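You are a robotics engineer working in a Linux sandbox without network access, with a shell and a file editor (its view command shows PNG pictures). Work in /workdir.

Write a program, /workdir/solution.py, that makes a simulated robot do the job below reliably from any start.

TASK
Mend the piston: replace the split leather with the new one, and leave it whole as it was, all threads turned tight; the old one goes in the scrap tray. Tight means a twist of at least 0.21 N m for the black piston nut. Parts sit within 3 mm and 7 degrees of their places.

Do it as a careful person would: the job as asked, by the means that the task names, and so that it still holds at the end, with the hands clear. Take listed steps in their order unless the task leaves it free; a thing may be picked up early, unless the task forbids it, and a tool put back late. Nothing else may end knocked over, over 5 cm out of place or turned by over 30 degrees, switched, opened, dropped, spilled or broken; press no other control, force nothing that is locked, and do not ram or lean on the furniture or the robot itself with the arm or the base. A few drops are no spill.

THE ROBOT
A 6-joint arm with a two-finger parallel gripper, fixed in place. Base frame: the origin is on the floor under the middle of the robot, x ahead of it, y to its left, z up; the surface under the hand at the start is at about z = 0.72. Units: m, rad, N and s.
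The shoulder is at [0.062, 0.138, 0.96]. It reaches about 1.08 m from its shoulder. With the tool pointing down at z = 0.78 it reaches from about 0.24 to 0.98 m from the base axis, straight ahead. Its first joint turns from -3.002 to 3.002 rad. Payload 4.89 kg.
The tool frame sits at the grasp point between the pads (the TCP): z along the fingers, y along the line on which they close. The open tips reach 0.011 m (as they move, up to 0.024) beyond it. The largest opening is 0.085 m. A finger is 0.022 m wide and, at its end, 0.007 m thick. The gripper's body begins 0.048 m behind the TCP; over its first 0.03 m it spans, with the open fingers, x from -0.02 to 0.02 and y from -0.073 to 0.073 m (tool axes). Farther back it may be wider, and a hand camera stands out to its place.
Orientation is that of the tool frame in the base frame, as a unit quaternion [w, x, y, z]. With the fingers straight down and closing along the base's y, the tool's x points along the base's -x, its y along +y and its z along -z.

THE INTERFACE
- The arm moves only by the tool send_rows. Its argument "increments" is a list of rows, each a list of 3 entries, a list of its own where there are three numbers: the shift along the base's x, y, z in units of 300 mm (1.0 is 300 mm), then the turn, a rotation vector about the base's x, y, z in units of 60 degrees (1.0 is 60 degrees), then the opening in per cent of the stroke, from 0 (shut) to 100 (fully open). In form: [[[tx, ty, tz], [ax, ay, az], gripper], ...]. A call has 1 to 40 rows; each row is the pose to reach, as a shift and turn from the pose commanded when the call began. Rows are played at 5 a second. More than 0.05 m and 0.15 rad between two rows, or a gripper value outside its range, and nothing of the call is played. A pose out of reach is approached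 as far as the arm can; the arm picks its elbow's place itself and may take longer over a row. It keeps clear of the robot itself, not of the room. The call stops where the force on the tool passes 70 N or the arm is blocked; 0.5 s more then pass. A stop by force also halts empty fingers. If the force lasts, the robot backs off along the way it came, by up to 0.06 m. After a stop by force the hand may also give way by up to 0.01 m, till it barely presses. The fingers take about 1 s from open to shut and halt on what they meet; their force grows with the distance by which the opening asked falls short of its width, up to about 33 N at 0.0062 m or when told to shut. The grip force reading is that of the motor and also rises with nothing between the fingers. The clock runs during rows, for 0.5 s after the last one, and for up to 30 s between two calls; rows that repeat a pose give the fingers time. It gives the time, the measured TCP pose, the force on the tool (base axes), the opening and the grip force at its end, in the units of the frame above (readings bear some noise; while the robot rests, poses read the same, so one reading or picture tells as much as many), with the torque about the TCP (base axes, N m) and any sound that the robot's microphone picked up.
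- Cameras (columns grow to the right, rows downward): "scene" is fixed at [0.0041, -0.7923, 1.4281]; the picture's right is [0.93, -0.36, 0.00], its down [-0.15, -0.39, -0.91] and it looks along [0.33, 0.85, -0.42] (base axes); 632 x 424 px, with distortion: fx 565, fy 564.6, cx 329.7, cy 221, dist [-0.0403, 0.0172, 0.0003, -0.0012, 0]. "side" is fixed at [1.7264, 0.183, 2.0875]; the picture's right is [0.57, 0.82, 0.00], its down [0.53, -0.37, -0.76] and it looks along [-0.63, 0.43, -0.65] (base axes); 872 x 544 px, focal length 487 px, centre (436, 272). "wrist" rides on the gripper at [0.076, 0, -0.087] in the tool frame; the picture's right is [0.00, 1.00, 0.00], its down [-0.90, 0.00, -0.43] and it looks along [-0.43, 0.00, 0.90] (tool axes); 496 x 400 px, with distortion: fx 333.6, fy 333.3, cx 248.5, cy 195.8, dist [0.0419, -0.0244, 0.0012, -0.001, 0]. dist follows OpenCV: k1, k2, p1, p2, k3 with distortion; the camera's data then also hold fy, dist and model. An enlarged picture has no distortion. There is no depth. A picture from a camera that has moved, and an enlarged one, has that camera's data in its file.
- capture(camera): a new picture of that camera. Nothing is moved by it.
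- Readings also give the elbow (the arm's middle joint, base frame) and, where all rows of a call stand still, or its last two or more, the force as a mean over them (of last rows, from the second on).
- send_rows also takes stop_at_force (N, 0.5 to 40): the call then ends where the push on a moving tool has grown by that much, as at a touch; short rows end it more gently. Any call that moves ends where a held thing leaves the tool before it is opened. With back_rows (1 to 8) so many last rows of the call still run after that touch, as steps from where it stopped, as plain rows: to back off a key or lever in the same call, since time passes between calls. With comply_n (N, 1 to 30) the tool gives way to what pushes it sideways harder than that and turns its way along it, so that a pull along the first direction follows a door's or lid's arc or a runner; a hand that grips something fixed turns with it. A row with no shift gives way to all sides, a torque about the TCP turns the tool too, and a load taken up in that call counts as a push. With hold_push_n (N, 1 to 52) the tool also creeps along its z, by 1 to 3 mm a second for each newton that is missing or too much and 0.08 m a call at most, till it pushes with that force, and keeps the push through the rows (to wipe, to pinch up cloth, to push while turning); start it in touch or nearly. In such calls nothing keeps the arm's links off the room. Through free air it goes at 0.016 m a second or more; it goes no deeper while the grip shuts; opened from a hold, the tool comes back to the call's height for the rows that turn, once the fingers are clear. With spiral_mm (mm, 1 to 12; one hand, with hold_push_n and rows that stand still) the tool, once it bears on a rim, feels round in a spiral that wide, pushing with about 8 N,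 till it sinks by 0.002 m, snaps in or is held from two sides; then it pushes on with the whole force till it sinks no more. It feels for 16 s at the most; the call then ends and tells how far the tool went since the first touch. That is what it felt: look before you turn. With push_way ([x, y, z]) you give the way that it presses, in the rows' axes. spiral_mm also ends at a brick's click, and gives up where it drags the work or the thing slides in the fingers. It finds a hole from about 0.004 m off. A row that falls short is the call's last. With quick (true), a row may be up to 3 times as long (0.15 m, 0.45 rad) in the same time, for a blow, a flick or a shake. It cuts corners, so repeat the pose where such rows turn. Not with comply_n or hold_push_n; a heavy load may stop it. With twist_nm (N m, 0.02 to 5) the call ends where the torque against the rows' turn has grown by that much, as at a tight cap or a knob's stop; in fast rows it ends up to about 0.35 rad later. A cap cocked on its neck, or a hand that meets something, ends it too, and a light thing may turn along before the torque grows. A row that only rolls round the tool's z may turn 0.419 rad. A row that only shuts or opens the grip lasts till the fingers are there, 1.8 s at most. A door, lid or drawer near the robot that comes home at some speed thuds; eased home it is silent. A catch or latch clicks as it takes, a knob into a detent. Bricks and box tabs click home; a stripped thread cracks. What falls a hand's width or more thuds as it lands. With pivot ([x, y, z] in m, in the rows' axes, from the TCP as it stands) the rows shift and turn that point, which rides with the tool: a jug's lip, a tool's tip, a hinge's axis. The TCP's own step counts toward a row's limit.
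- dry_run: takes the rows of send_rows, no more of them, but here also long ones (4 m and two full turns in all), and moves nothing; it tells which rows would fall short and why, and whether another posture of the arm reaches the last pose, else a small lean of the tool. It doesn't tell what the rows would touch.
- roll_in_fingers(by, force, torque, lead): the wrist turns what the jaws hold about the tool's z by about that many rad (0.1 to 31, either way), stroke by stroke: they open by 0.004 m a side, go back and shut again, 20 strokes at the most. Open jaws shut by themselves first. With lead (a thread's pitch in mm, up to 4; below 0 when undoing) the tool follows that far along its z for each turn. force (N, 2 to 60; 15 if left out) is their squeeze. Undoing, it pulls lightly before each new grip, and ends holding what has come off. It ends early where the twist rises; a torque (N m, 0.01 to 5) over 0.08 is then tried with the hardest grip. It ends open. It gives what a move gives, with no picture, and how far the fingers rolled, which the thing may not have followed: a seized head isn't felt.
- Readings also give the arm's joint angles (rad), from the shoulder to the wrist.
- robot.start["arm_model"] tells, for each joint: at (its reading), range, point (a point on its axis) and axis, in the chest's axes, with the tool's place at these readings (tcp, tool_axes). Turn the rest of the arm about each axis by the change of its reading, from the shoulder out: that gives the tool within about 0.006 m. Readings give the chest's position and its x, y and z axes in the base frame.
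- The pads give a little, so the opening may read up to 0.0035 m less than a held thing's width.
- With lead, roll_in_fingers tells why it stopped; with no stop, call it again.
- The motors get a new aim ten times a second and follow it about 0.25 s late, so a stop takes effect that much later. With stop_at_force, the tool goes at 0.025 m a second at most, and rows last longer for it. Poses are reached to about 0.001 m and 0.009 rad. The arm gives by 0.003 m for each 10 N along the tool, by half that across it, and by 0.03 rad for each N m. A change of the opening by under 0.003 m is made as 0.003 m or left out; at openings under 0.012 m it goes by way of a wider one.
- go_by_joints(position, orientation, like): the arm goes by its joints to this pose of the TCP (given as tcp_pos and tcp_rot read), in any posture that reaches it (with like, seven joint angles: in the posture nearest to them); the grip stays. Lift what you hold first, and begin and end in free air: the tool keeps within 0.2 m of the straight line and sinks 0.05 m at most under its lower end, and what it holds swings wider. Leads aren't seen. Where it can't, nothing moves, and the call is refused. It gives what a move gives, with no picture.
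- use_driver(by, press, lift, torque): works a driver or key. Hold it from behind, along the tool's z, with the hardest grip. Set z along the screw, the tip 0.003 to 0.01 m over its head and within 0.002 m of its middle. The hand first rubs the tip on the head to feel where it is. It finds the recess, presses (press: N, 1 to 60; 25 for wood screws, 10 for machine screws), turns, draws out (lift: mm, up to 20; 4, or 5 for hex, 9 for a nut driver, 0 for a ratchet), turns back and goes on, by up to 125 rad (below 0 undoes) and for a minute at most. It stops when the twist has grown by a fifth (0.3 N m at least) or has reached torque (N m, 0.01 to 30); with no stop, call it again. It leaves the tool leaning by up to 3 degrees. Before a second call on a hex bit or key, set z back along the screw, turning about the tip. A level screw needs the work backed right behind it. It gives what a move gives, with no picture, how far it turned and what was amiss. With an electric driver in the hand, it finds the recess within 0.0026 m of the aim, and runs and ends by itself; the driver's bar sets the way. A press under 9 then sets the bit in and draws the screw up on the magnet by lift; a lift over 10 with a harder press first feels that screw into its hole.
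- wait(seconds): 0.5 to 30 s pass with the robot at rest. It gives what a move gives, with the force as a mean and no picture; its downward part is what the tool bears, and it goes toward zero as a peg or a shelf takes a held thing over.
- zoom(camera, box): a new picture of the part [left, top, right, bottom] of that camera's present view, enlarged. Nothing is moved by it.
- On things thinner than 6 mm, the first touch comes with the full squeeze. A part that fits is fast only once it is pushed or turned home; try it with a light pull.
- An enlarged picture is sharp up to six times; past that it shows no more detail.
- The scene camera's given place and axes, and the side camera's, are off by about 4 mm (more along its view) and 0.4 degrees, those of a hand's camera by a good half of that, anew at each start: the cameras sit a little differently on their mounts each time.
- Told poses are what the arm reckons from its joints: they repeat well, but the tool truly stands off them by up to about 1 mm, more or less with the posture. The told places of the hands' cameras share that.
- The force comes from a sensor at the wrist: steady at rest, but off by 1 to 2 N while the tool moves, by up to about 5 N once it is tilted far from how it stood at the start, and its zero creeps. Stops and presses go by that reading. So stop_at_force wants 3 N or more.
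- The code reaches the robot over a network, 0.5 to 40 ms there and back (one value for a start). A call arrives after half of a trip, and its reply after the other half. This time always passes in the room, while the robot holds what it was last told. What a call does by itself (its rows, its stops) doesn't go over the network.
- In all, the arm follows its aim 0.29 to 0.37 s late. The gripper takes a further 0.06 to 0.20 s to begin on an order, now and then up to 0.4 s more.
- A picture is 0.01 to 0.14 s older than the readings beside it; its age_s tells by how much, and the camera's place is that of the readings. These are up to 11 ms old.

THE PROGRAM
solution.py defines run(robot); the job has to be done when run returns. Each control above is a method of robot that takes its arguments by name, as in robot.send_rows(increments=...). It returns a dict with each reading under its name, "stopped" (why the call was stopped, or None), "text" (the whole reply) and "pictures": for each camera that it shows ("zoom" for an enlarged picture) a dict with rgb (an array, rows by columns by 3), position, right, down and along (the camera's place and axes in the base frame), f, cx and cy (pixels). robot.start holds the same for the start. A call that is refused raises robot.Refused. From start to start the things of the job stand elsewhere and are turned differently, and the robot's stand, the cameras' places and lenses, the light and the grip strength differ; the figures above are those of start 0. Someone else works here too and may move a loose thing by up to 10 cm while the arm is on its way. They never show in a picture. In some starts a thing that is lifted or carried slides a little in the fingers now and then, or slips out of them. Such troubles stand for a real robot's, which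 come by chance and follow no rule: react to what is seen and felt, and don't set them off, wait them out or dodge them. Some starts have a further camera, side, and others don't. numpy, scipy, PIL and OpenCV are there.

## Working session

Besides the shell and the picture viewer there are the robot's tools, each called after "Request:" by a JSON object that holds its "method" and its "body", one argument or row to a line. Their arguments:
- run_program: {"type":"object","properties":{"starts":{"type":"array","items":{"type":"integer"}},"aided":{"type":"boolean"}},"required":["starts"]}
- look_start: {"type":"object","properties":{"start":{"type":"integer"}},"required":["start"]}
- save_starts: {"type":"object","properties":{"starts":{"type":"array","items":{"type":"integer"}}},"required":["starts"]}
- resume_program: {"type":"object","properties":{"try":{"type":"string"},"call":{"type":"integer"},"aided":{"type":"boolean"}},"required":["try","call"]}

Start 0 reads:
time: 0.0
tcp_pos: [0.5462, 0.1252, 1.0491]
tcp_rot: [0.0, 0.0, 1.0, 0.0]
contact_force: [0.0, 0.2, -0.1]
moment: [-0.03, 0.0, 0.0]
opening: 0.0852
grasp_force: 0.1
joint angles: [-0.019, 0.007, 0.0, 1.805, 1.812, 1.571, -0.017]
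elbow: [0.063, 0.0068, 1.385]
chest position: [-0.0001, -0.0, 0.9599]
chest axes: [[1.0, -0.0002, 0.0], [0.0002, 1.0, 0.0], [0.0, 0.0, 1.0]]
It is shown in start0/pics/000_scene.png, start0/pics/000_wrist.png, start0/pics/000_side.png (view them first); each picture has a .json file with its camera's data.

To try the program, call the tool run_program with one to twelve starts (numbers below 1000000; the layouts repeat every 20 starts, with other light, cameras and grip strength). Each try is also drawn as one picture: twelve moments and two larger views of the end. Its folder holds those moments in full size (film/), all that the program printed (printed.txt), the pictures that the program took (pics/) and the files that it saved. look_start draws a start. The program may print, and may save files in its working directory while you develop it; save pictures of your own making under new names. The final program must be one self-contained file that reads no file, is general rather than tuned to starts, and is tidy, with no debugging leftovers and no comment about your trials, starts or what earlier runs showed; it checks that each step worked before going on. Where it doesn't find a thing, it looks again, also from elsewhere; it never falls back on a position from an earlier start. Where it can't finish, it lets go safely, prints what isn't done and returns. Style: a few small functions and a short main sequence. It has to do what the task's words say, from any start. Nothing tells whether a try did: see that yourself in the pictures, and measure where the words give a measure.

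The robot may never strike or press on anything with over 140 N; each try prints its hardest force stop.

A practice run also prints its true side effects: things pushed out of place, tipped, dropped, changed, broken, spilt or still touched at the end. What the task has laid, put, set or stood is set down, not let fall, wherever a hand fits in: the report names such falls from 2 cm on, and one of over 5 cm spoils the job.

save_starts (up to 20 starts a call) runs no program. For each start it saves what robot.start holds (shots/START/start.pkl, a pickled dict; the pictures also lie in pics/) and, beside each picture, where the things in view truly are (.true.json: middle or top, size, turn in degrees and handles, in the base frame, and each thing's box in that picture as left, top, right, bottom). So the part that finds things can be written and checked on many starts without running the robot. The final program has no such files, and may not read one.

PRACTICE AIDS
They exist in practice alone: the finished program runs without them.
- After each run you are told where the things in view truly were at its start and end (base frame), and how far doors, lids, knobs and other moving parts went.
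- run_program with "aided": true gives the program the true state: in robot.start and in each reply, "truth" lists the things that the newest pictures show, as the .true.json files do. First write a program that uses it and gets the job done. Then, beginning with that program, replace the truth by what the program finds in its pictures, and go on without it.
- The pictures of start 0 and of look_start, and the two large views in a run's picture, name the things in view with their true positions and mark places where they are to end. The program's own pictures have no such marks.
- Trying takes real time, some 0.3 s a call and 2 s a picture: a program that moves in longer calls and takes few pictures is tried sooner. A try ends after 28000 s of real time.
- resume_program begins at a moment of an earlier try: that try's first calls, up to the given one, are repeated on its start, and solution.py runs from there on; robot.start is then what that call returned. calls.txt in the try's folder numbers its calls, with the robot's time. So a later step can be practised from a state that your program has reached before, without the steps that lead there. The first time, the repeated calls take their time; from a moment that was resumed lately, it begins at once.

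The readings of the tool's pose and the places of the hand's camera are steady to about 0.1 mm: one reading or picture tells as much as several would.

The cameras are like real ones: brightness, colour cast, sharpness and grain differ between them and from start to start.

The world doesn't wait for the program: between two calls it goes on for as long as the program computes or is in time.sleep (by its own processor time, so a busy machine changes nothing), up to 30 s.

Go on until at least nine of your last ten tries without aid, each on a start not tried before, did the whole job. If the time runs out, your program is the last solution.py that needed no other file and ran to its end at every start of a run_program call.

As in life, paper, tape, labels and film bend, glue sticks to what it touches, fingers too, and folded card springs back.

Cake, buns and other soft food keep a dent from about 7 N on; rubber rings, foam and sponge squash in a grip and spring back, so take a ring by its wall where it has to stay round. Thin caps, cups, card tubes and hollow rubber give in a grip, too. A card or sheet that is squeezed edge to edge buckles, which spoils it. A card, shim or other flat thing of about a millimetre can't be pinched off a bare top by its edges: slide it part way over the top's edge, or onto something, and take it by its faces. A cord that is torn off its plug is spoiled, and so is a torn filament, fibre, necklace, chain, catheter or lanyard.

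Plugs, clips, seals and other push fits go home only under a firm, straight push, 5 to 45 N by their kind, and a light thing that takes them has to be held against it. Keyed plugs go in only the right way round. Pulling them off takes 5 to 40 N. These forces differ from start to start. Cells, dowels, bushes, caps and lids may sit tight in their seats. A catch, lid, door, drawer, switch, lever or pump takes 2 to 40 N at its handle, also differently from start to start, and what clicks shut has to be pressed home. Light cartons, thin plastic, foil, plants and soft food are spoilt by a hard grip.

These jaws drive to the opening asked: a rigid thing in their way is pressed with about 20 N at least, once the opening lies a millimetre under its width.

```bash
cd /workdir; ls -laR . | head -50; cat start0/pics/*.json; nproc; free -g; python3 -c "import cv2, scipy, numpy; print(cv2.__version__, scipy.__version__, numpy.__version__)"
```

```text
.:
total 16
drwxr-xr-x  4 agent agent 4096 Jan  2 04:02 .
drwxr-xr-x 22 root  root  4096 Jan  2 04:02 ..
drwxr-xr-x  2 agent agent 4096 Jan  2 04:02 pics
drwxr-xr-x  3 agent agent 4096 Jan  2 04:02 start0

./pics:
total 8
drwxr-xr-x 2 agent agent 4096 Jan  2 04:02 .
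drwxr-xr-x 4 agent agent 4096 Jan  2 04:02 ..

./start0:
total 12
drwxr-xr-x 3 agent agent 4096 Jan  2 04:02 .
drwxr-xr-x 4 agent agent 4096 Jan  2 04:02 ..
drwxr-xr-x 2 agent agent 4096 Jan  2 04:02 pics

./start0/pics:
total 1692
drwxr-xr-x 2 agent agent   4096 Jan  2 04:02 .
drwxr-xr-x 3 agent agent   4096 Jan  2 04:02 ..
-rw-r--r-- 1 agent agent    278 Jan  1  1970 000_scene.json
-rw-r--r-- 1 agent agent 475485 Jan  1  1970 000_scene.png
-rw-r--r-- 1 agent agent    195 Jan  1  1970 000_side.json
-rw-r--r-- 1 agent agent 909130 Jan  1  1970 000_side.png
-rw-r--r-- 1 agent agent    274 Jan  1  1970 000_wrist.json
-rw-r--r-- 1 agent agent 321419 Jan  1  1970 000_wrist.png
{"position": [0.0041, -0.7923, 1.4281], "right": [0.9315, -0.3638, 0.0], "down": [-0.1529, -0.3914, -0.9074], "along": [0.3301, 0.8453, -0.4202], "f": 565.0, "cx": 329.7, "cy": 221.0, "fy": 564.6, "dist": [-0.0403, 0.0172, 0.0003, -0.0012, 0], "model": "radial", "age_s": 0.039}{"position": [1.7264, 0.183, 2.0875], "right": [0.5708, 0.8211, 0.0], "down": [0.532, -0.3698, -0.7617], "along": [-0.6255, 0.4348, -0.6479], "f": 487.0, "cx": 436.0, "cy": 272.0, "age_s": 0.033}{"position": [0.4698, 0.1252, 1.1359], "right": [0.0013, 1.0, -0.0004], "down": [0.9029, -0.001, 0.4298], "along": [0.4298, -0.0009, -0.9029], "f": 333.6, "cx": 248.5, "cy": 195.8, "fy": 333.3, "dist": [0.0419, -0.0244, 0.0012, -0.001, 0], "model": "radial", "age_s": 0.029}2
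               total        used        free      shared  buff/cache   available
Mem:               3           0           3           0           0           3
Swap:              0           0           0
4.12.0 1.16.1 2.3.5
```

View /workdir/start0/pics/000_scene.png

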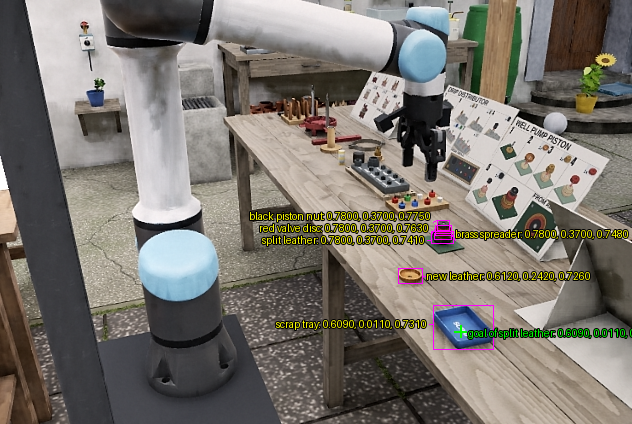

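View /workdir/start0/pics/000_wrist.png

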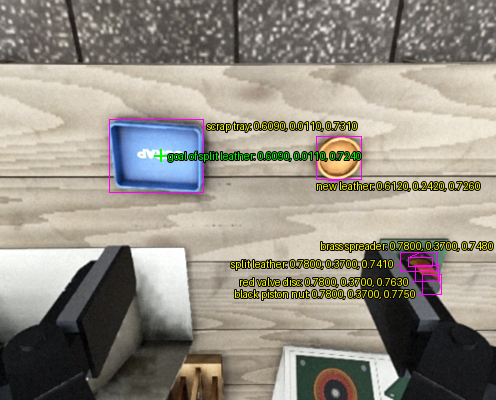

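View /workdir/start0/pics/000_side.png

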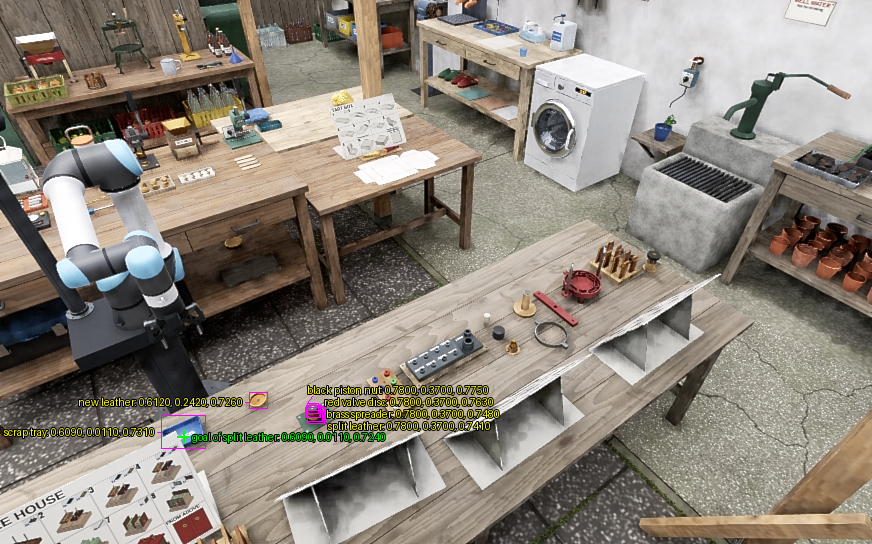

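Request:
{"method": "save_starts", "body": {
  "starts": [0,1,2,3,4,5,6,7,8,9,10,11,12,13,14,15,16,17,18,19]
}}

```text
shots/0: start.pkl, pics/000_scene.true.json, pics/000_wrist.true.json, pics/000_side.true.json
shots/1: start.pkl, pics/000_scene.true.json, pics/000_wrist.true.json, pics/000_side.true.json
shots/2: start.pkl, pics/000_scene.true.json, pics/000_wrist.true.json, pics/000_side.true.json
shots/3: start.pkl, pics/000_scene.true.json, pics/000_wrist.true.json, pics/000_side.true.json
shots/4: start.pkl, pics/000_scene.true.json, pics/000_wrist.true.json, pics/000_side.true.json
shots/5: start.pkl, pics/000_scene.true.json, pics/000_wrist.true.json, pics/000_side.true.json
shots/6: start.pkl, pics/000_scene.true.json, pics/000_wrist.true.json, pics/000_side.true.json
shots/7: start.pkl, pics/000_scene.true.json, pics/000_wrist.true.json, pics/000_side.true.json
shots/8: start.pkl, pics/000_scene.true.json, pics/000_wrist.true.json, pics/000_side.true.json
shots/9: start.pkl, pics/000_scene.true.json, pics/000_wrist.true.json, pics/000_side.true.json
shots/10: start.pkl, pics/000_scene.true.json, pics/000_wrist.true.json, pics/000_side.true.json
shots/11: start.pkl, pics/000_scene.true.json, pics/000_wrist.true.json, pics/000_side.true.json
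shots/12: start.pkl, pics/000_scene.true.json, pics/000_wrist.true.json, pics/000_side.true.json
shots/13: start.pkl, pics/000_scene.true.json, pics/000_wrist.true.json, pics/000_side.true.json
shots/14: start.pkl, pics/000_scene.true.json, pics/000_wrist.true.json, pics/000_side.true.json
shots/15: start.pkl, pics/000_scene.true.json, pics/000_wrist.true.json, pics/000_side.true.json
shots/16: start.pkl, pics/000_scene.true.json, pics/000_wrist.true.json, pics/000_side.true.json
shots/17: start.pkl, pics/000_scene.true.json, pics/000_wrist.true.json, pics/000_side.true.json
shots/18: start.pkl, pics/000_scene.true.json, pics/000_wrist.true.json, pics/000_side.true.json
shots/19: start.pkl, pics/000_scene.true.json, pics/000_wrist.true.json, pics/000_side.true.json
```

```bash
cd /workdir; ls shots/0 shots/0/pics; cat shots/0/pics/000_scene.true.json; echo; python3 -c "
import pickle
d=pickle.load(open('shots/0/start.pkl','rb'))
for k,v in d.items():
    if k=='pictures':
        for c,p in v.items(): print(c,{a:(b if a!='rgb' else b.shape) for a,b in p.items()})
    else: print(k,repr(v))
"
```

```text
shots/0:
pics
start.pkl

shots/0/pics:
000_scene.json
000_scene.png
000_scene.true.json
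000_side.json
000_side.png
000_side.true.json
000_wrist.json
000_wrist.png
000_wrist.true.json
{"time_s": 0.0, "things": [{"name": "new leather", "centre": [0.612, 0.242, 0.726], "size": [0.056, 0.056, 0.012], "yaw": 106.0, "tilt": 0, "foot_top_z": [0.72, 0.732], "box": [398, 268, 422, 283]}, {"name": "brass spreader", "centre": [0.78, 0.37, 0.748], "size": [0.044, 0.044, 0.02], "yaw": -90.0, "tilt": 0, "foot_top_z": [0.738, 0.758], "box": [434, 233, 451, 239]}, {"name": "red valve disc", "centre": [0.78, 0.37, 0.763], "size": [0.042, 0.042, 0.01], "yaw": -90.0, "tilt": 0, "foot_top_z": [0.758, 0.768], "box": [435, 225, 451, 235]}, {"name": "black piston nut", "centre": [0.78, 0.37, 0.775], "size": [0.031, 0.031, 0.015], "yaw": -90.0, "tilt": 0, "foot_top_z": [0.768, 0.783], "box": [437, 220, 449, 230]}, {"name": "split leather", "centre": [0.78, 0.37, 0.741], "size": [0.056, 0.056, 0.012], "yaw": -90.0, "tilt": 0, "foot_top_z": [0.735, 0.747], "box": [431, 231, 453, 243]}, {"name": "scrap", "top": [0.609, 0.011, 0.724], "size": [0.104, 0.079], "yaw": -94.0}, {"name": "scrap tray", "centre": [0.609, 0.011, 0.731], "size": [0.11, 0.085, 0.022], "yaw": -94.0, "tilt": 0, "foot_top_z": [0.72, 0.742], "box": [433, 305, 493, 349]}]}
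stopped None
text 'time: 0.0\ntcp_pos: [0.5462, 0.1252, 1.0491]\ntcp_rot: [0.0, 0.0, 1.0, 0.0]\ncontact_force: [0.0, 0.2, -0.1]\nmoment: [-0.03, 0.0, 0.0]\nopening: 0.0852\ngrasp_force: 0.1\njoint angles: [-0.019, 0.007, 0.0, 1.805, 1.812, 1.571, -0.017]\nelbow: [0.063, 0.0068, 1.385]\nchest position: [-0.0001, -0.0, 0.9599]\nchest axes: [[1.0, -0.0002, 0.0], [0.0002, 1.0, 0.0], [0.0, 0.0, 1.0]]'
time 0.0
tcp_pos [0.5462, 0.1252, 1.0491]
tcp_rot [0.0, 0.0, 1.0, 0.0]
contact_force [0.0, 0.2, -0.1]
moment [-0.03, 0.0, 0.0]
opening 0.0852
grasp_force 0.1
joint angles [-0.019, 0.007, 0.0, 1.805, 1.812, 1.571, -0.017]
elbow [0.063, 0.0068, 1.385]
chest position [-0.0001, -0.0, 0.9599]
chest axes [[1.0, -0.0002, 0.0], [0.0002, 1.0, 0.0], [0.0, 0.0, 1.0]]
scene {'position': array([ 0.0041, -0.7923,  1.4281]), 'right': array([ 0.9315, -0.3638,  0.    ]), 'down': array([-0.1529, -0.3914, -0.9074]), 'along': array([ 0.3301,  0.8453, -0.4202]), 'f': 565.0, 'cx': 329.7, 'cy': 221.0, 'fy': 564.6, 'dist': array([-0.0403,  0.0172,  0.0003, -0.0012,  0.    ]), 'model': 'radial', 'age_s': 0.039, 'rgb': (424, 632, 3)}
wrist {'position': array([0.4698, 0.1252, 1.1359]), 'right': array([ 1.3e-03,  1.0e+00, -4.0e-04]), 'down': array([ 0.9029, -0.001 ,  0.4298]), 'along': array([ 4.298e-01, -9.000e-04, -9.029e-01]), 'f': 333.6, 'cx': 248.5, 'cy': 195.8, 'fy': 333.3, 'dist': array([ 0.0419, -0.0244,  0.0012, -0.001 ,  0.    ]), 'model': 'radial', 'age_s': 0.029, 'rgb': (400, 496, 3)}
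side {'position': array([1.7264, 0.183 , 2.0875]), 'right': array([0.5708, 0.8211, 0.    ]), 'down': array([ 0.532 , -0.3698, -0.7617]), 'along': array([-0.6255,  0.4348, -0.6479]), 'f': 487.0, 'cx': 436.0, 'cy': 272.0, 'age_s': 0.033, 'rgb': (544, 872, 3)}
arm_model {'at': [-0.0185, 0.00768, 0.0, 1.80484, 1.81218, 1.57045, -0.01798], 'range': [[-2.96706, 2.96706], [-1.65806, 1.95477], [0.0, 0.0], [0.03491, 2.86234], [-1.15192, 4.76475], [-2.96706, 2.96706], [-3.05433, 3.05433]], 'point': [[0.06, 0.0, 0.0], [0.0626, 0.138, 0.0], [0.0626, 0.138, 0.0], [0.0634, 0.0069, 0.425], [0.4439, -0.0001, 0.3312], [0.4463, 0.1269, 0.3312], [0.5462, 0.1251, 0.2311]], 'axis': [[0.0, 0.0, 1.0], [0.0185, 0.9998, 0.0], [0.0, 0.0, 0.0], [0.0185, 0.9998, 0.0], [-0.0185, -0.9998, 0.0], [-0.9998, 0.0185, 0.0003], [-0.0003, 0.0003, -1.0]], 'slides': [False, False, False, False, False, False, False], 'tcp': [0.5462, 0.1251, 0.0891], 'tool_axes': [[-1.0, 0.0005, 0.0003], [0.0005, 1.0, 0.0003], [-0.0003, 0.0003, -1.0]]}
```

```bash
cd /workdir; python3 -c "
import pickle,json,glob
for s in range(20):
    d=pickle.load(open(f'shots/{s}/start.pkl','rb'))
    th={}
    for f in glob.glob(f'shots/{s}/pics/*.true.json'):
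        for t in json.load(open(f))['things']: th[t['name']]=t
    print(s,d['tcp_pos'],d['tcp_rot'],d['chest position'],list(d['pictures']), d['pictures']['scene']['position'], d['pictures']['scene']['rgb'].shape, d['pictures']['wrist']['rgb'].shape,d['pictures']['wrist']['f'])
    for n,t in sorted(th.items()): print('    ',n,t.get('centre',t.get('top')),t['size'],t['yaw'],t.get('foot_top_z'))
"
python3 -c "
import cv2,numpy as np
for cam in ['scene','wrist']:
    ims=[cv2.imread(f'shots/{s}/pics/000_{cam}.png') for s in range(20)]
    ims=[cv2.resize(i,(480,int(480*ims[0].shape[0]/ims[0].shape[1]))) for i in ims]
    for s,i in enumerate(ims): cv2.putText(i,str(s),(5,25),0,0.9,(0,255,255),2)
    cv2.imwrite(f'/tmp/all_{cam}.png',np.vstack([np.hstack(ims[r*4:r*4+4]) for r in range(5)]))
"
```

```text
0 [0.5462, 0.1252, 1.0491] [0.0, 0.0, 1.0, 0.0] [-0.0001, -0.0, 0.9599] ['scene', 'wrist', 'side'] [ 0.0041 -0.7923  1.4281] (424, 632, 3) (400, 496, 3) 333.6
     black piston nut [0.78, 0.37, 0.775] [0.031, 0.031, 0.015] -90.0 [0.768, 0.783]
     brass spreader [0.78, 0.37, 0.748] [0.044, 0.044, 0.02] -90.0 [0.738, 0.758]
     new leather [0.612, 0.242, 0.726] [0.056, 0.056, 0.012] 106.0 [0.72, 0.732]
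     red valve disc [0.78, 0.37, 0.763] [0.042, 0.042, 0.01] -90.0 [0.758, 0.768]
     scrap [0.609, 0.011, 0.724] [0.104, 0.079] -94.0 None
     scrap tray [0.609, 0.011, 0.731] [0.11, 0.085, 0.022] -94.0 [0.72, 0.742]
     split leather [0.78, 0.37, 0.741] [0.056, 0.056, 0.012] -90.0 [0.735, 0.747]
1 [0.5434, 0.1358, 1.027] [0.001, 0.0, 1.0, 0.0] [0.0001, 0.0002, 0.96] ['scene', 'wrist', 'side'] [-0.1953 -0.3483  1.4898] (424, 632, 3) (400, 496, 3) 333.6
     black piston nut [0.68, 0.32, 0.775] [0.031, 0.031, 0.015] -90.0 [0.768, 0.783]
     brass spreader [0.68, 0.32, 0.748] [0.044, 0.044, 0.02] -90.0 [0.738, 0.758]
     new leather [0.738, 0.199, 0.726] [0.056, 0.056, 0.012] 83.0 [0.72, 0.732]
     red valve disc [0.68, 0.32, 0.763] [0.042, 0.042, 0.01] -90.0 [0.758, 0.768]
     scrap [0.472, 0.039, 0.724] [0.104, 0.079] -88.0 None
     scrap tray [0.472, 0.039, 0.731] [0.11, 0.085, 0.022] -88.0 [0.72, 0.742]
     split leather [0.68, 0.32, 0.741] [0.056, 0.056, 0.012] -90.0 [0.735, 0.747]
2 [0.5962, 0.1222, 1.0063] [0.0, 0.001, 1.0, -0.001] [-0.0, -0.0, 0.96] ['scene', 'wrist', 'side'] [ 0.3497 -0.7792  1.4603] (424, 632, 3) (400, 496, 3) 333.6
     bee house leaflet [0.851, -0.13, 0.853] [0.42, 0.193, 0.265] 90.0 [0.72, 0.985]
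     black piston nut [0.78, 0.42, 0.775] [0.031, 0.031, 0.015] -90.0 [0.768, 0.783]
     brass spreader [0.78, 0.42, 0.748] [0.044, 0.044, 0.02] -90.0 [0.738, 0.758]
     new leather [0.857, 0.261, 0.726] [0.056, 0.056, 0.012] 11.0 [0.72, 0.732]
     red valve disc [0.78, 0.42, 0.763] [0.042, 0.042, 0.01] -90.0 [0.758, 0.768]
     scrap [0.644, 0.074, 0.724] [0.104, 0.079] -64.0 None
     scrap tray [0.644, 0.074, 0.731] [0.11, 0.085, 0.022] -64.0 [0.72, 0.742]
     split leather [0.78, 0.42, 0.741] [0.056, 0.056, 0.012] -90.0 [0.735, 0.747]
3 [0.3923, 0.2633, 0.9889] [-0.001, 0.001, 1.0, 0.0] [0.0002, -0.0001, 0.96] ['scene', 'wrist', 'side'] [ 0.3983 -0.6704  1.7548] (424, 632, 3) (400, 496, 3) 333.6
     black piston nut [0.68, 0.37, 0.775] [0.031, 0.031, 0.015] -90.0 [0.768, 0.783]
     brass spreader [0.68, 0.37, 0.748] [0.044, 0.044, 0.02] -90.0 [0.738, 0.758]
     new leather [0.709, 0.223, 0.726] [0.056, 0.056, 0.012] 157.0 [0.72, 0.732]
     red valve disc [0.68, 0.37, 0.763] [0.042, 0.042, 0.01] -90.0 [0.758, 0.768]
     scrap [0.537, 0.107, 0.724] [0.104, 0.079] -111.0 None
     scrap tray [0.537, 0.107, 0.731] [0.11, 0.085, 0.022] -111.0 [0.72, 0.742]
     split leather [0.68, 0.37, 0.741] [0.056, 0.056, 0.012] -90.0 [0.735, 0.747]
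4 [0.5543, -0.0849, 1.0872] [0.0, 0.0, 1.0, 0.0] [0.0001, 0.0, 0.9599] ['scene', 'wrist', 'side'] [-0.1366 -0.0237  2.2709] (424, 632, 3) (400, 496, 3) 333.6
     bee house leaflet [0.751, -0.28, 0.853] [0.42, 0.193, 0.265] 90.0 [0.72, 0.985]
     black piston nut [0.68, 0.27, 0.775] [0.031, 0.031, 0.015] -90.0 [0.768, 0.783]
     brass spreader [0.68, 0.27, 0.748] [0.044, 0.044, 0.02] -90.0 [0.738, 0.758]
     new leather [0.789, 0.253, 0.726] [0.056, 0.056, 0.012] 129.0 [0.72, 0.732]
     red valve disc [0.68, 0.27, 0.763] [0.042, 0.042, 0.01] -90.0 [0.758, 0.768]
     scrap [0.708, 0.042, 0.724] [0.104, 0.079] -123.0 None
     scrap tray [0.708, 0.042, 0.731] [0.11, 0.085, 0.022] -123.0 [0.72, 0.742]
     split leather [0.68, 0.27, 0.741] [0.056, 0.056, 0.012] -90.0 [0.735, 0.747]
5 [0.4549, -0.1091, 1.0365] [0.0, 0.0, 1.0, 0.0] [0.0001, 0.0, 0.9601] ['scene', 'wrist', 'side'] [-0.3805 -0.1453  2.11  ] (424, 632, 3) (400, 496, 3) 333.6
     black piston nut [0.73, 0.27, 0.775] [0.031, 0.031, 0.015] -90.0 [0.768, 0.783]
     brass spreader [0.73, 0.27, 0.748] [0.044, 0.044, 0.02] -90.0 [0.738, 0.758]
     new leather [0.698, 0.115, 0.726] [0.056, 0.056, 0.012] 129.0 [0.72, 0.732]
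     red valve disc [0.73, 0.27, 0.763] [0.042, 0.042, 0.01] -90.0 [0.758, 0.768]
     scrap [0.586, -0.129, 0.724] [0.104, 0.079] -74.0 None
     scrap tray [0.586, -0.129, 0.731] [0.11, 0.085, 0.022] -74.0 [0.72, 0.742]
     split leather [0.73, 0.27, 0.741] [0.056, 0.056, 0.012] -90.0 [0.735, 0.747]
6 [0.518, -0.0706, 1.0387] [0.001, 0.001, 1.0, -0.001] [-0.0001, -0.0001, 0.9602] ['scene', 'wrist', 'side'] [-0.394  -0.4307  1.2141] (424, 632, 3) (400, 496, 3) 333.6
     bee house leaflet [0.801, -0.23, 0.853] [0.42, 0.193, 0.265] 90.0 [0.72, 0.985]
     black piston nut [0.73, 0.32, 0.775] [0.031, 0.031, 0.015] -90.0 [0.768, 0.783]
     brass spreader [0.73, 0.32, 0.748] [0.044, 0.044, 0.02] -90.0 [0.738, 0.758]
     new leather [0.715, 0.172, 0.726] [0.056, 0.056, 0.012] 47.0 [0.72, 0.732]
     red valve disc [0.73, 0.32, 0.763] [0.042, 0.042, 0.01] -90.0 [0.758, 0.768]
     scrap [0.626, -0.057, 0.724] [0.104, 0.079] -102.0 None
     scrap tray [0.626, -0.057, 0.731] [0.11, 0.085, 0.022] -102.0 [0.72, 0.742]
     split leather [0.73, 0.32, 0.741] [0.056, 0.056, 0.012] -90.0 [0.735, 0.747]
7 [0.5267, 0.3387, 1.0364] [-0.001, 0.0, 1.0, 0.0] [0.0002, 0.0001, 0.9601] ['scene', 'wrist', 'side'] [ 0.171  -0.6444  1.2073] (424, 632, 3) (400, 496, 3) 333.6
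     black piston nut [0.73, 0.22, 0.775] [0.031, 0.031, 0.015] -90.0 [0.768, 0.783]
     blue dripper [0.768, 0.442, 0.743] [0.02, 0.02, 0.033] -90.0 [0.727, 0.76]
     brass spreader [0.73, 0.22, 0.748] [0.044, 0.044, 0.02] -90.0 [0.738, 0.758]
     green dripper [0.768, 0.488, 0.743] [0.02, 0.02, 0.033] -90.0 [0.727, 0.76]
     new leather [0.733, 0.052, 0.726] [0.056, 0.056, 0.012] -46.0 [0.72, 0.732]
     red dripper [0.812, 0.442, 0.743] [0.02, 0.02, 0.033] -90.0 [0.727, 0.76]
     red valve disc [0.73, 0.22, 0.763] [0.042, 0.042, 0.01] -90.0 [0.758, 0.768]
     scrap [0.618, -0.118, 0.724] [0.104, 0.079] -101.0 None
     split leather [0.73, 0.22, 0.741] [0.056, 0.056, 0.012] -90.0 [0.735, 0.747]
     white stopper [0.812, 0.488, 0.739] [0.016, 0.016, 0.024] -90.0 [0.727, 0.751]
8 [0.542, 0.1417, 1.027] [-0.001, 0.0, 1.0, 0.001] [-0.0, -0.0001, 0.9601] ['scene', 'wrist', 'side'] [ 0.086  -0.662   1.8263] (424, 632, 3) (400, 496, 3) 333.6
     black piston nut [0.63, 0.32, 0.775] [0.031, 0.031, 0.015] -90.0 [0.768, 0.783]
     brass spreader [0.63, 0.32, 0.748] [0.044, 0.044, 0.02] -90.0 [0.738, 0.758]
     new leather [0.665, 0.235, 0.726] [0.056, 0.056, 0.012] -94.0 [0.72, 0.732]
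     pump piston leaflet [0.909, 0.282, 0.853] [0.42, 0.193, 0.265] -89.0 [0.72, 0.985]
     red valve disc [0.63, 0.32, 0.763] [0.042, 0.042, 0.01] -90.0 [0.758, 0.768]
     scrap [0.526, 0.062, 0.724] [0.104, 0.079] -70.0 None
     scrap tray [0.526, 0.062, 0.731] [0.11, 0.085, 0.022] -70.0 [0.72, 0.742]
     split leather [0.63, 0.32, 0.741] [0.056, 0.056, 0.012] -90.0 [0.735, 0.747]
9 [0.5572, 0.0626, 1.0486] [0.0, 0.0, 1.0, 0.0] [-0.0001, -0.0001, 0.9601] ['scene', 'wrist', 'side'] [ 0.0684 -0.6606  1.6638] (424, 632, 3) (400, 496, 3) 333.6
     black piston nut [0.83, 0.32, 0.775] [0.031, 0.031, 0.015] -90.0 [0.768, 0.783]
     brass spreader [0.83, 0.32, 0.748] [0.044, 0.044, 0.02] -90.0 [0.738, 0.758]
     new leather [0.711, 0.285, 0.726] [0.056, 0.056, 0.012] -75.0 [0.72, 0.732]
     red valve disc [0.83, 0.32, 0.763] [0.042, 0.042, 0.01] -90.0 [0.758, 0.768]
     scrap [0.678, 0.086, 0.724] [0.104, 0.079] -73.0 None
     scrap tray [0.678, 0.086, 0.731] [0.11, 0.085, 0.022] -73.0 [0.72, 0.742]
     split leather [0.83, 0.32, 0.741] [0.056, 0.056, 0.012] -90.0 [0.735, 0.747]
10 [0.3106, 0.3595, 1.046] [0.0, 0.0, 1.0, 0.0] [-0.0, -0.0, 0.9599] ['scene', 'wrist', 'side'] [-0.8221 -0.9341  1.4715] (424, 632, 3) (400, 496, 3) 333.6
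     black piston nut [0.68, 0.37, 0.775] [0.031, 0.031, 0.015] -90.0 [0.768, 0.783]
     brass spreader [0.68, 0.37, 0.748] [0.044, 0.044, 0.02] -90.0 [0.738, 0.758]
     new leather [0.761, 0.097, 0.726] [0.056, 0.056, 0.012] -167.0 [0.72, 0.732]
     red valve disc [0.68, 0.37, 0.763] [0.042, 0.042, 0.01] -90.0 [0.758, 0.768]
     scrap [0.519, 0.045, 0.724] [0.104, 0.079] -85.0 None
     split leather [0.68, 0.37, 0.741] [0.056, 0.056, 0.012] -90.0 [0.735, 0.747]
11 [0.4197, -0.1141, 1.0186] [0.0, 0.0, 1.0, 0.0] [-0.0001, 0.0, 0.9601] ['scene', 'wrist', 'side'] [ 0.4744 -0.5766  1.363 ] (424, 632, 3) (400, 496, 3) 333.6
     black piston nut [0.78, 0.32, 0.775] [0.031, 0.031, 0.015] -90.0 [0.768, 0.783]
     brass spreader [0.78, 0.32, 0.748] [0.044, 0.044, 0.02] -90.0 [0.738, 0.758]
     new leather [0.86, 0.076, 0.726] [0.056, 0.056, 0.012] 105.0 [0.72, 0.732]
     red valve disc [0.78, 0.32, 0.763] [0.042, 0.042, 0.01] -90.0 [0.758, 0.768]
     scrap [0.581, 0.065, 0.724] [0.104, 0.079] -75.0 None
     scrap tray [0.581, 0.065, 0.731] [0.11, 0.085, 0.022] -75.0 [0.72, 0.742]
     split leather [0.78, 0.32, 0.741] [0.056, 0.056, 0.012] -90.0 [0.735, 0.747]
12 [0.4871, 0.3441, 0.9823] [-0.001, 0.001, 1.0, 0.0] [0.0, 0.0001, 0.9598] ['scene', 'wrist', 'side'] [ 0.1976 -0.4356  1.3813] (424, 632, 3) (400, 496, 3) 333.6
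     black piston nut [0.63, 0.37, 0.775] [0.031, 0.031, 0.015] -90.0 [0.768, 0.783]
     blue dripper [0.668, 0.592, 0.743] [0.02, 0.02, 0.033] -90.0 [0.727, 0.76]
     brass spreader [0.63, 0.37, 0.748] [0.044, 0.044, 0.02] -90.0 [0.738, 0.758]
     green dripper [0.668, 0.638, 0.743] [0.02, 0.02, 0.033] -90.0 [0.727, 0.76]
     new leather [0.716, 0.404, 0.726] [0.056, 0.056, 0.012] 46.0 [0.72, 0.732]
     pump piston leaflet [0.884, 0.334, 0.853] [0.42, 0.193, 0.265] -94.0 [0.72, 0.985]
     red dripper [0.712, 0.592, 0.743] [0.02, 0.02, 0.033] -90.0 [0.727, 0.76]
     red valve disc [0.63, 0.37, 0.763] [0.042, 0.042, 0.01] -90.0 [0.758, 0.768]
     scrap [0.459, 0.071, 0.724] [0.104, 0.079] -109.0 None
     scrap tray [0.459, 0.071, 0.731] [0.11, 0.085, 0.022] -109.0 [0.72, 0.742]
     split leather [0.63, 0.37, 0.741] [0.056, 0.056, 0.012] -90.0 [0.735, 0.747]
     white stopper [0.712, 0.638, 0.739] [0.016, 0.016, 0.024] -90.0 [0.727, 0.751]
13 [0.4047, -0.1994, 1.042] [-0.002, 0.0, 1.0, -0.001] [0.0002, 0.0, 0.96] ['scene', 'wrist', 'side'] [1.3733 0.0415 2.3185] (424, 632, 3) (400, 496, 3) 333.6
     black piston nut [0.73, 0.27, 0.775] [0.031, 0.031, 0.015] -90.0 [0.768, 0.783]
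     new leather [0.592, 0.191, 0.726] [0.056, 0.056, 0.012] -23.0 [0.72, 0.732]
     red valve disc [0.73, 0.27, 0.763] [0.042, 0.042, 0.01] -90.0 [0.758, 0.768]
     scrap [0.6, -0.109, 0.724] [0.104, 0.079] -109.0 None
     scrap tray [0.6, -0.109, 0.731] [0.11, 0.085, 0.022] -109.0 [0.72, 0.742]
     split leather [0.73, 0.27, 0.741] [0.056, 0.056, 0.012] -90.0 [0.735, 0.747]
14 [0.5447, -0.1777, 1.0865] [0.0, 0.0, 1.0, 0.0] [0.0, -0.0001, 0.9601] ['scene', 'wrist', 'side'] [ 0.4709 -0.5481  1.6811] (424, 632, 3) (400, 496, 3) 333.6
     bee house leaflet [0.851, -0.23, 0.853] [0.42, 0.193, 0.265] 90.0 [0.72, 0.985]
     black piston nut [0.78, 0.32, 0.775] [0.031, 0.031, 0.015] -90.0 [0.768, 0.783]
     brass spreader [0.78, 0.32, 0.748] [0.044, 0.044, 0.02] -90.0 [0.738, 0.758]
     new leather [0.859, 0.158, 0.726] [0.056, 0.056, 0.012] -48.0 [0.72, 0.732]
     red valve disc [0.78, 0.32, 0.763] [0.042, 0.042, 0.01] -90.0 [0.758, 0.768]
     scrap [0.654, -0.017, 0.724] [0.104, 0.079] -122.0 None
     scrap tray [0.654, -0.017, 0.731] [0.11, 0.085, 0.022] -122.0 [0.72, 0.742]
     split leather [0.78, 0.32, 0.741] [0.056, 0.056, 0.012] -90.0 [0.735, 0.747]
15 [0.353, 0.3119, 1.0476] [0.0, 0.001, 1.0, 0.0] [-0.0001, -0.0, 0.9601] ['scene', 'wrist', 'side'] [ 0.1782 -0.4046  1.2809] (424, 632, 3) (400, 496, 3) 333.6
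     black piston nut [0.68, 0.37, 0.775] [0.031, 0.031, 0.015] -90.0 [0.768, 0.783]
     brass spreader [0.68, 0.37, 0.748] [0.044, 0.044, 0.02] -90.0 [0.738, 0.758]
     new leather [0.734, 0.162, 0.726] [0.056, 0.056, 0.012] -130.0 [0.72, 0.732]
     red valve disc [0.68, 0.37, 0.763] [0.042, 0.042, 0.01] -90.0 [0.758, 0.768]
     scrap [0.569, 0.123, 0.724] [0.104, 0.079] -121.0 None
     scrap tray [0.569, 0.123, 0.731] [0.11, 0.085, 0.022] -121.0 [0.72, 0.742]
     split leather [0.68, 0.37, 0.741] [0.056, 0.056, 0.012] -90.0 [0.735, 0.747]
16 [0.4728, 0.2972, 1.0243] [0.0, 0.0, 1.0, 0.0] [0.0001, 0.0001, 0.96] ['scene', 'wrist', 'side'] [-0.0456 -0.6137  1.3624] (424, 632, 3) (400, 496, 3) 333.6
     black piston nut [0.73, 0.22, 0.775] [0.031, 0.031, 0.015] -90.0 [0.768, 0.783]
     blue dripper [0.768, 0.442, 0.743] [0.02, 0.02, 0.033] -90.0 [0.727, 0.76]
     brass spreader [0.73, 0.22, 0.748] [0.044, 0.044, 0.02] -90.0 [0.738, 0.758]
     new leather [0.73, 0.006, 0.726] [0.056, 0.056, 0.012] 98.0 [0.72, 0.732]
     red dripper [0.724, 0.488, 0.743] [0.02, 0.02, 0.033] -90.0 [0.727, 0.76]
     red valve disc [0.73, 0.22, 0.763] [0.042, 0.042, 0.01] -90.0 [0.758, 0.768]
     scrap [0.548, -0.153, 0.724] [0.104, 0.079] -117.0 None
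     split leather [0.73, 0.22, 0.741] [0.056, 0.056, 0.012] -90.0 [0.735, 0.747]
17 [0.3346, 0.3774, 1.0528] [0.0, 0.0, 1.0, 0.0] [-0.0002, 0.0, 0.96] ['scene', 'wrist', 'side'] [ 0.3235 -0.3658  1.5639] (424, 632, 3) (400, 496, 3) 333.6
     black piston nut [0.73, 0.32, 0.775] [0.031, 0.031, 0.015] -90.0 [0.768, 0.783]
     brass spreader [0.73, 0.32, 0.748] [0.044, 0.044, 0.02] -90.0 [0.738, 0.758]
     new leather [0.826, 0.36, 0.726] [0.056, 0.056, 0.012] -35.0 [0.72, 0.732]
     red valve disc [0.73, 0.32, 0.763] [0.042, 0.042, 0.01] -90.0 [0.758, 0.768]
     scrap [0.737, 0.094, 0.724] [0.104, 0.079] -124.0 None
     split leather [0.73, 0.32, 0.741] [0.056, 0.056, 0.012] -90.0 [0.735, 0.747]
18 [0.4065, 0.3917, 1.0243] [0.001, 0.0, 1.0, 0.0] [0.0001, 0.0003, 0.9603] ['scene', 'wrist', 'side'] [-0.6921 -0.698   1.3664] (424, 632, 3) (400, 496, 3) 333.6
     black piston nut [0.73, 0.27, 0.775] [0.031, 0.031, 0.015] -90.0 [0.768, 0.783]
     blue dripper [0.724, 0.492, 0.743] [0.02, 0.02, 0.033] -90.0 [0.727, 0.76]
     brass spreader [0.73, 0.27, 0.748] [0.044, 0.044, 0.02] -90.0 [0.738, 0.758]
     new leather [0.838, 0.046, 0.726] [0.056, 0.056, 0.012] 75.0 [0.72, 0.732]
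     red dripper [0.724, 0.538, 0.743] [0.02, 0.02, 0.033] -90.0 [0.727, 0.76]
     red valve disc [0.73, 0.27, 0.763] [0.042, 0.042, 0.01] -90.0 [0.758, 0.768]
     scrap [0.55, -0.093, 0.724] [0.104, 0.079] -56.0 None
     split leather [0.73, 0.27, 0.741] [0.056, 0.056, 0.012] -90.0 [0.735, 0.747]
19 [0.5572, 0.0616, 0.987] [0.0, 0.0, 1.0, 0.0] [-0.0003, -0.0001, 0.9598] ['scene', 'wrist', 'side'] [-0.2716 -0.7874  1.2799] (424, 632, 3) (400, 496, 3) 333.6
     black piston nut [0.78, 0.27, 0.775] [0.031, 0.031, 0.015] -90.0 [0.768, 0.783]
     brass spreader [0.78, 0.27, 0.748] [0.044, 0.044, 0.02] -90.0 [0.738, 0.758]
     new leather [0.707, 0.168, 0.726] [0.056, 0.056, 0.012] -54.0 [0.72, 0.732]
     red valve disc [0.78, 0.27, 0.763] [0.042, 0.042, 0.01] -90.0 [0.758, 0.768]
     scrap [0.644, -0.021, 0.724] [0.104, 0.079] -111.0 None
     scrap tray [0.644, -0.021, 0.731] [0.11, 0.085, 0.022] -111.0 [0.72, 0.742]
     split leather [0.78, 0.27, 0.741] [0.056, 0.056, 0.012] -90.0 [0.735, 0.747]
```

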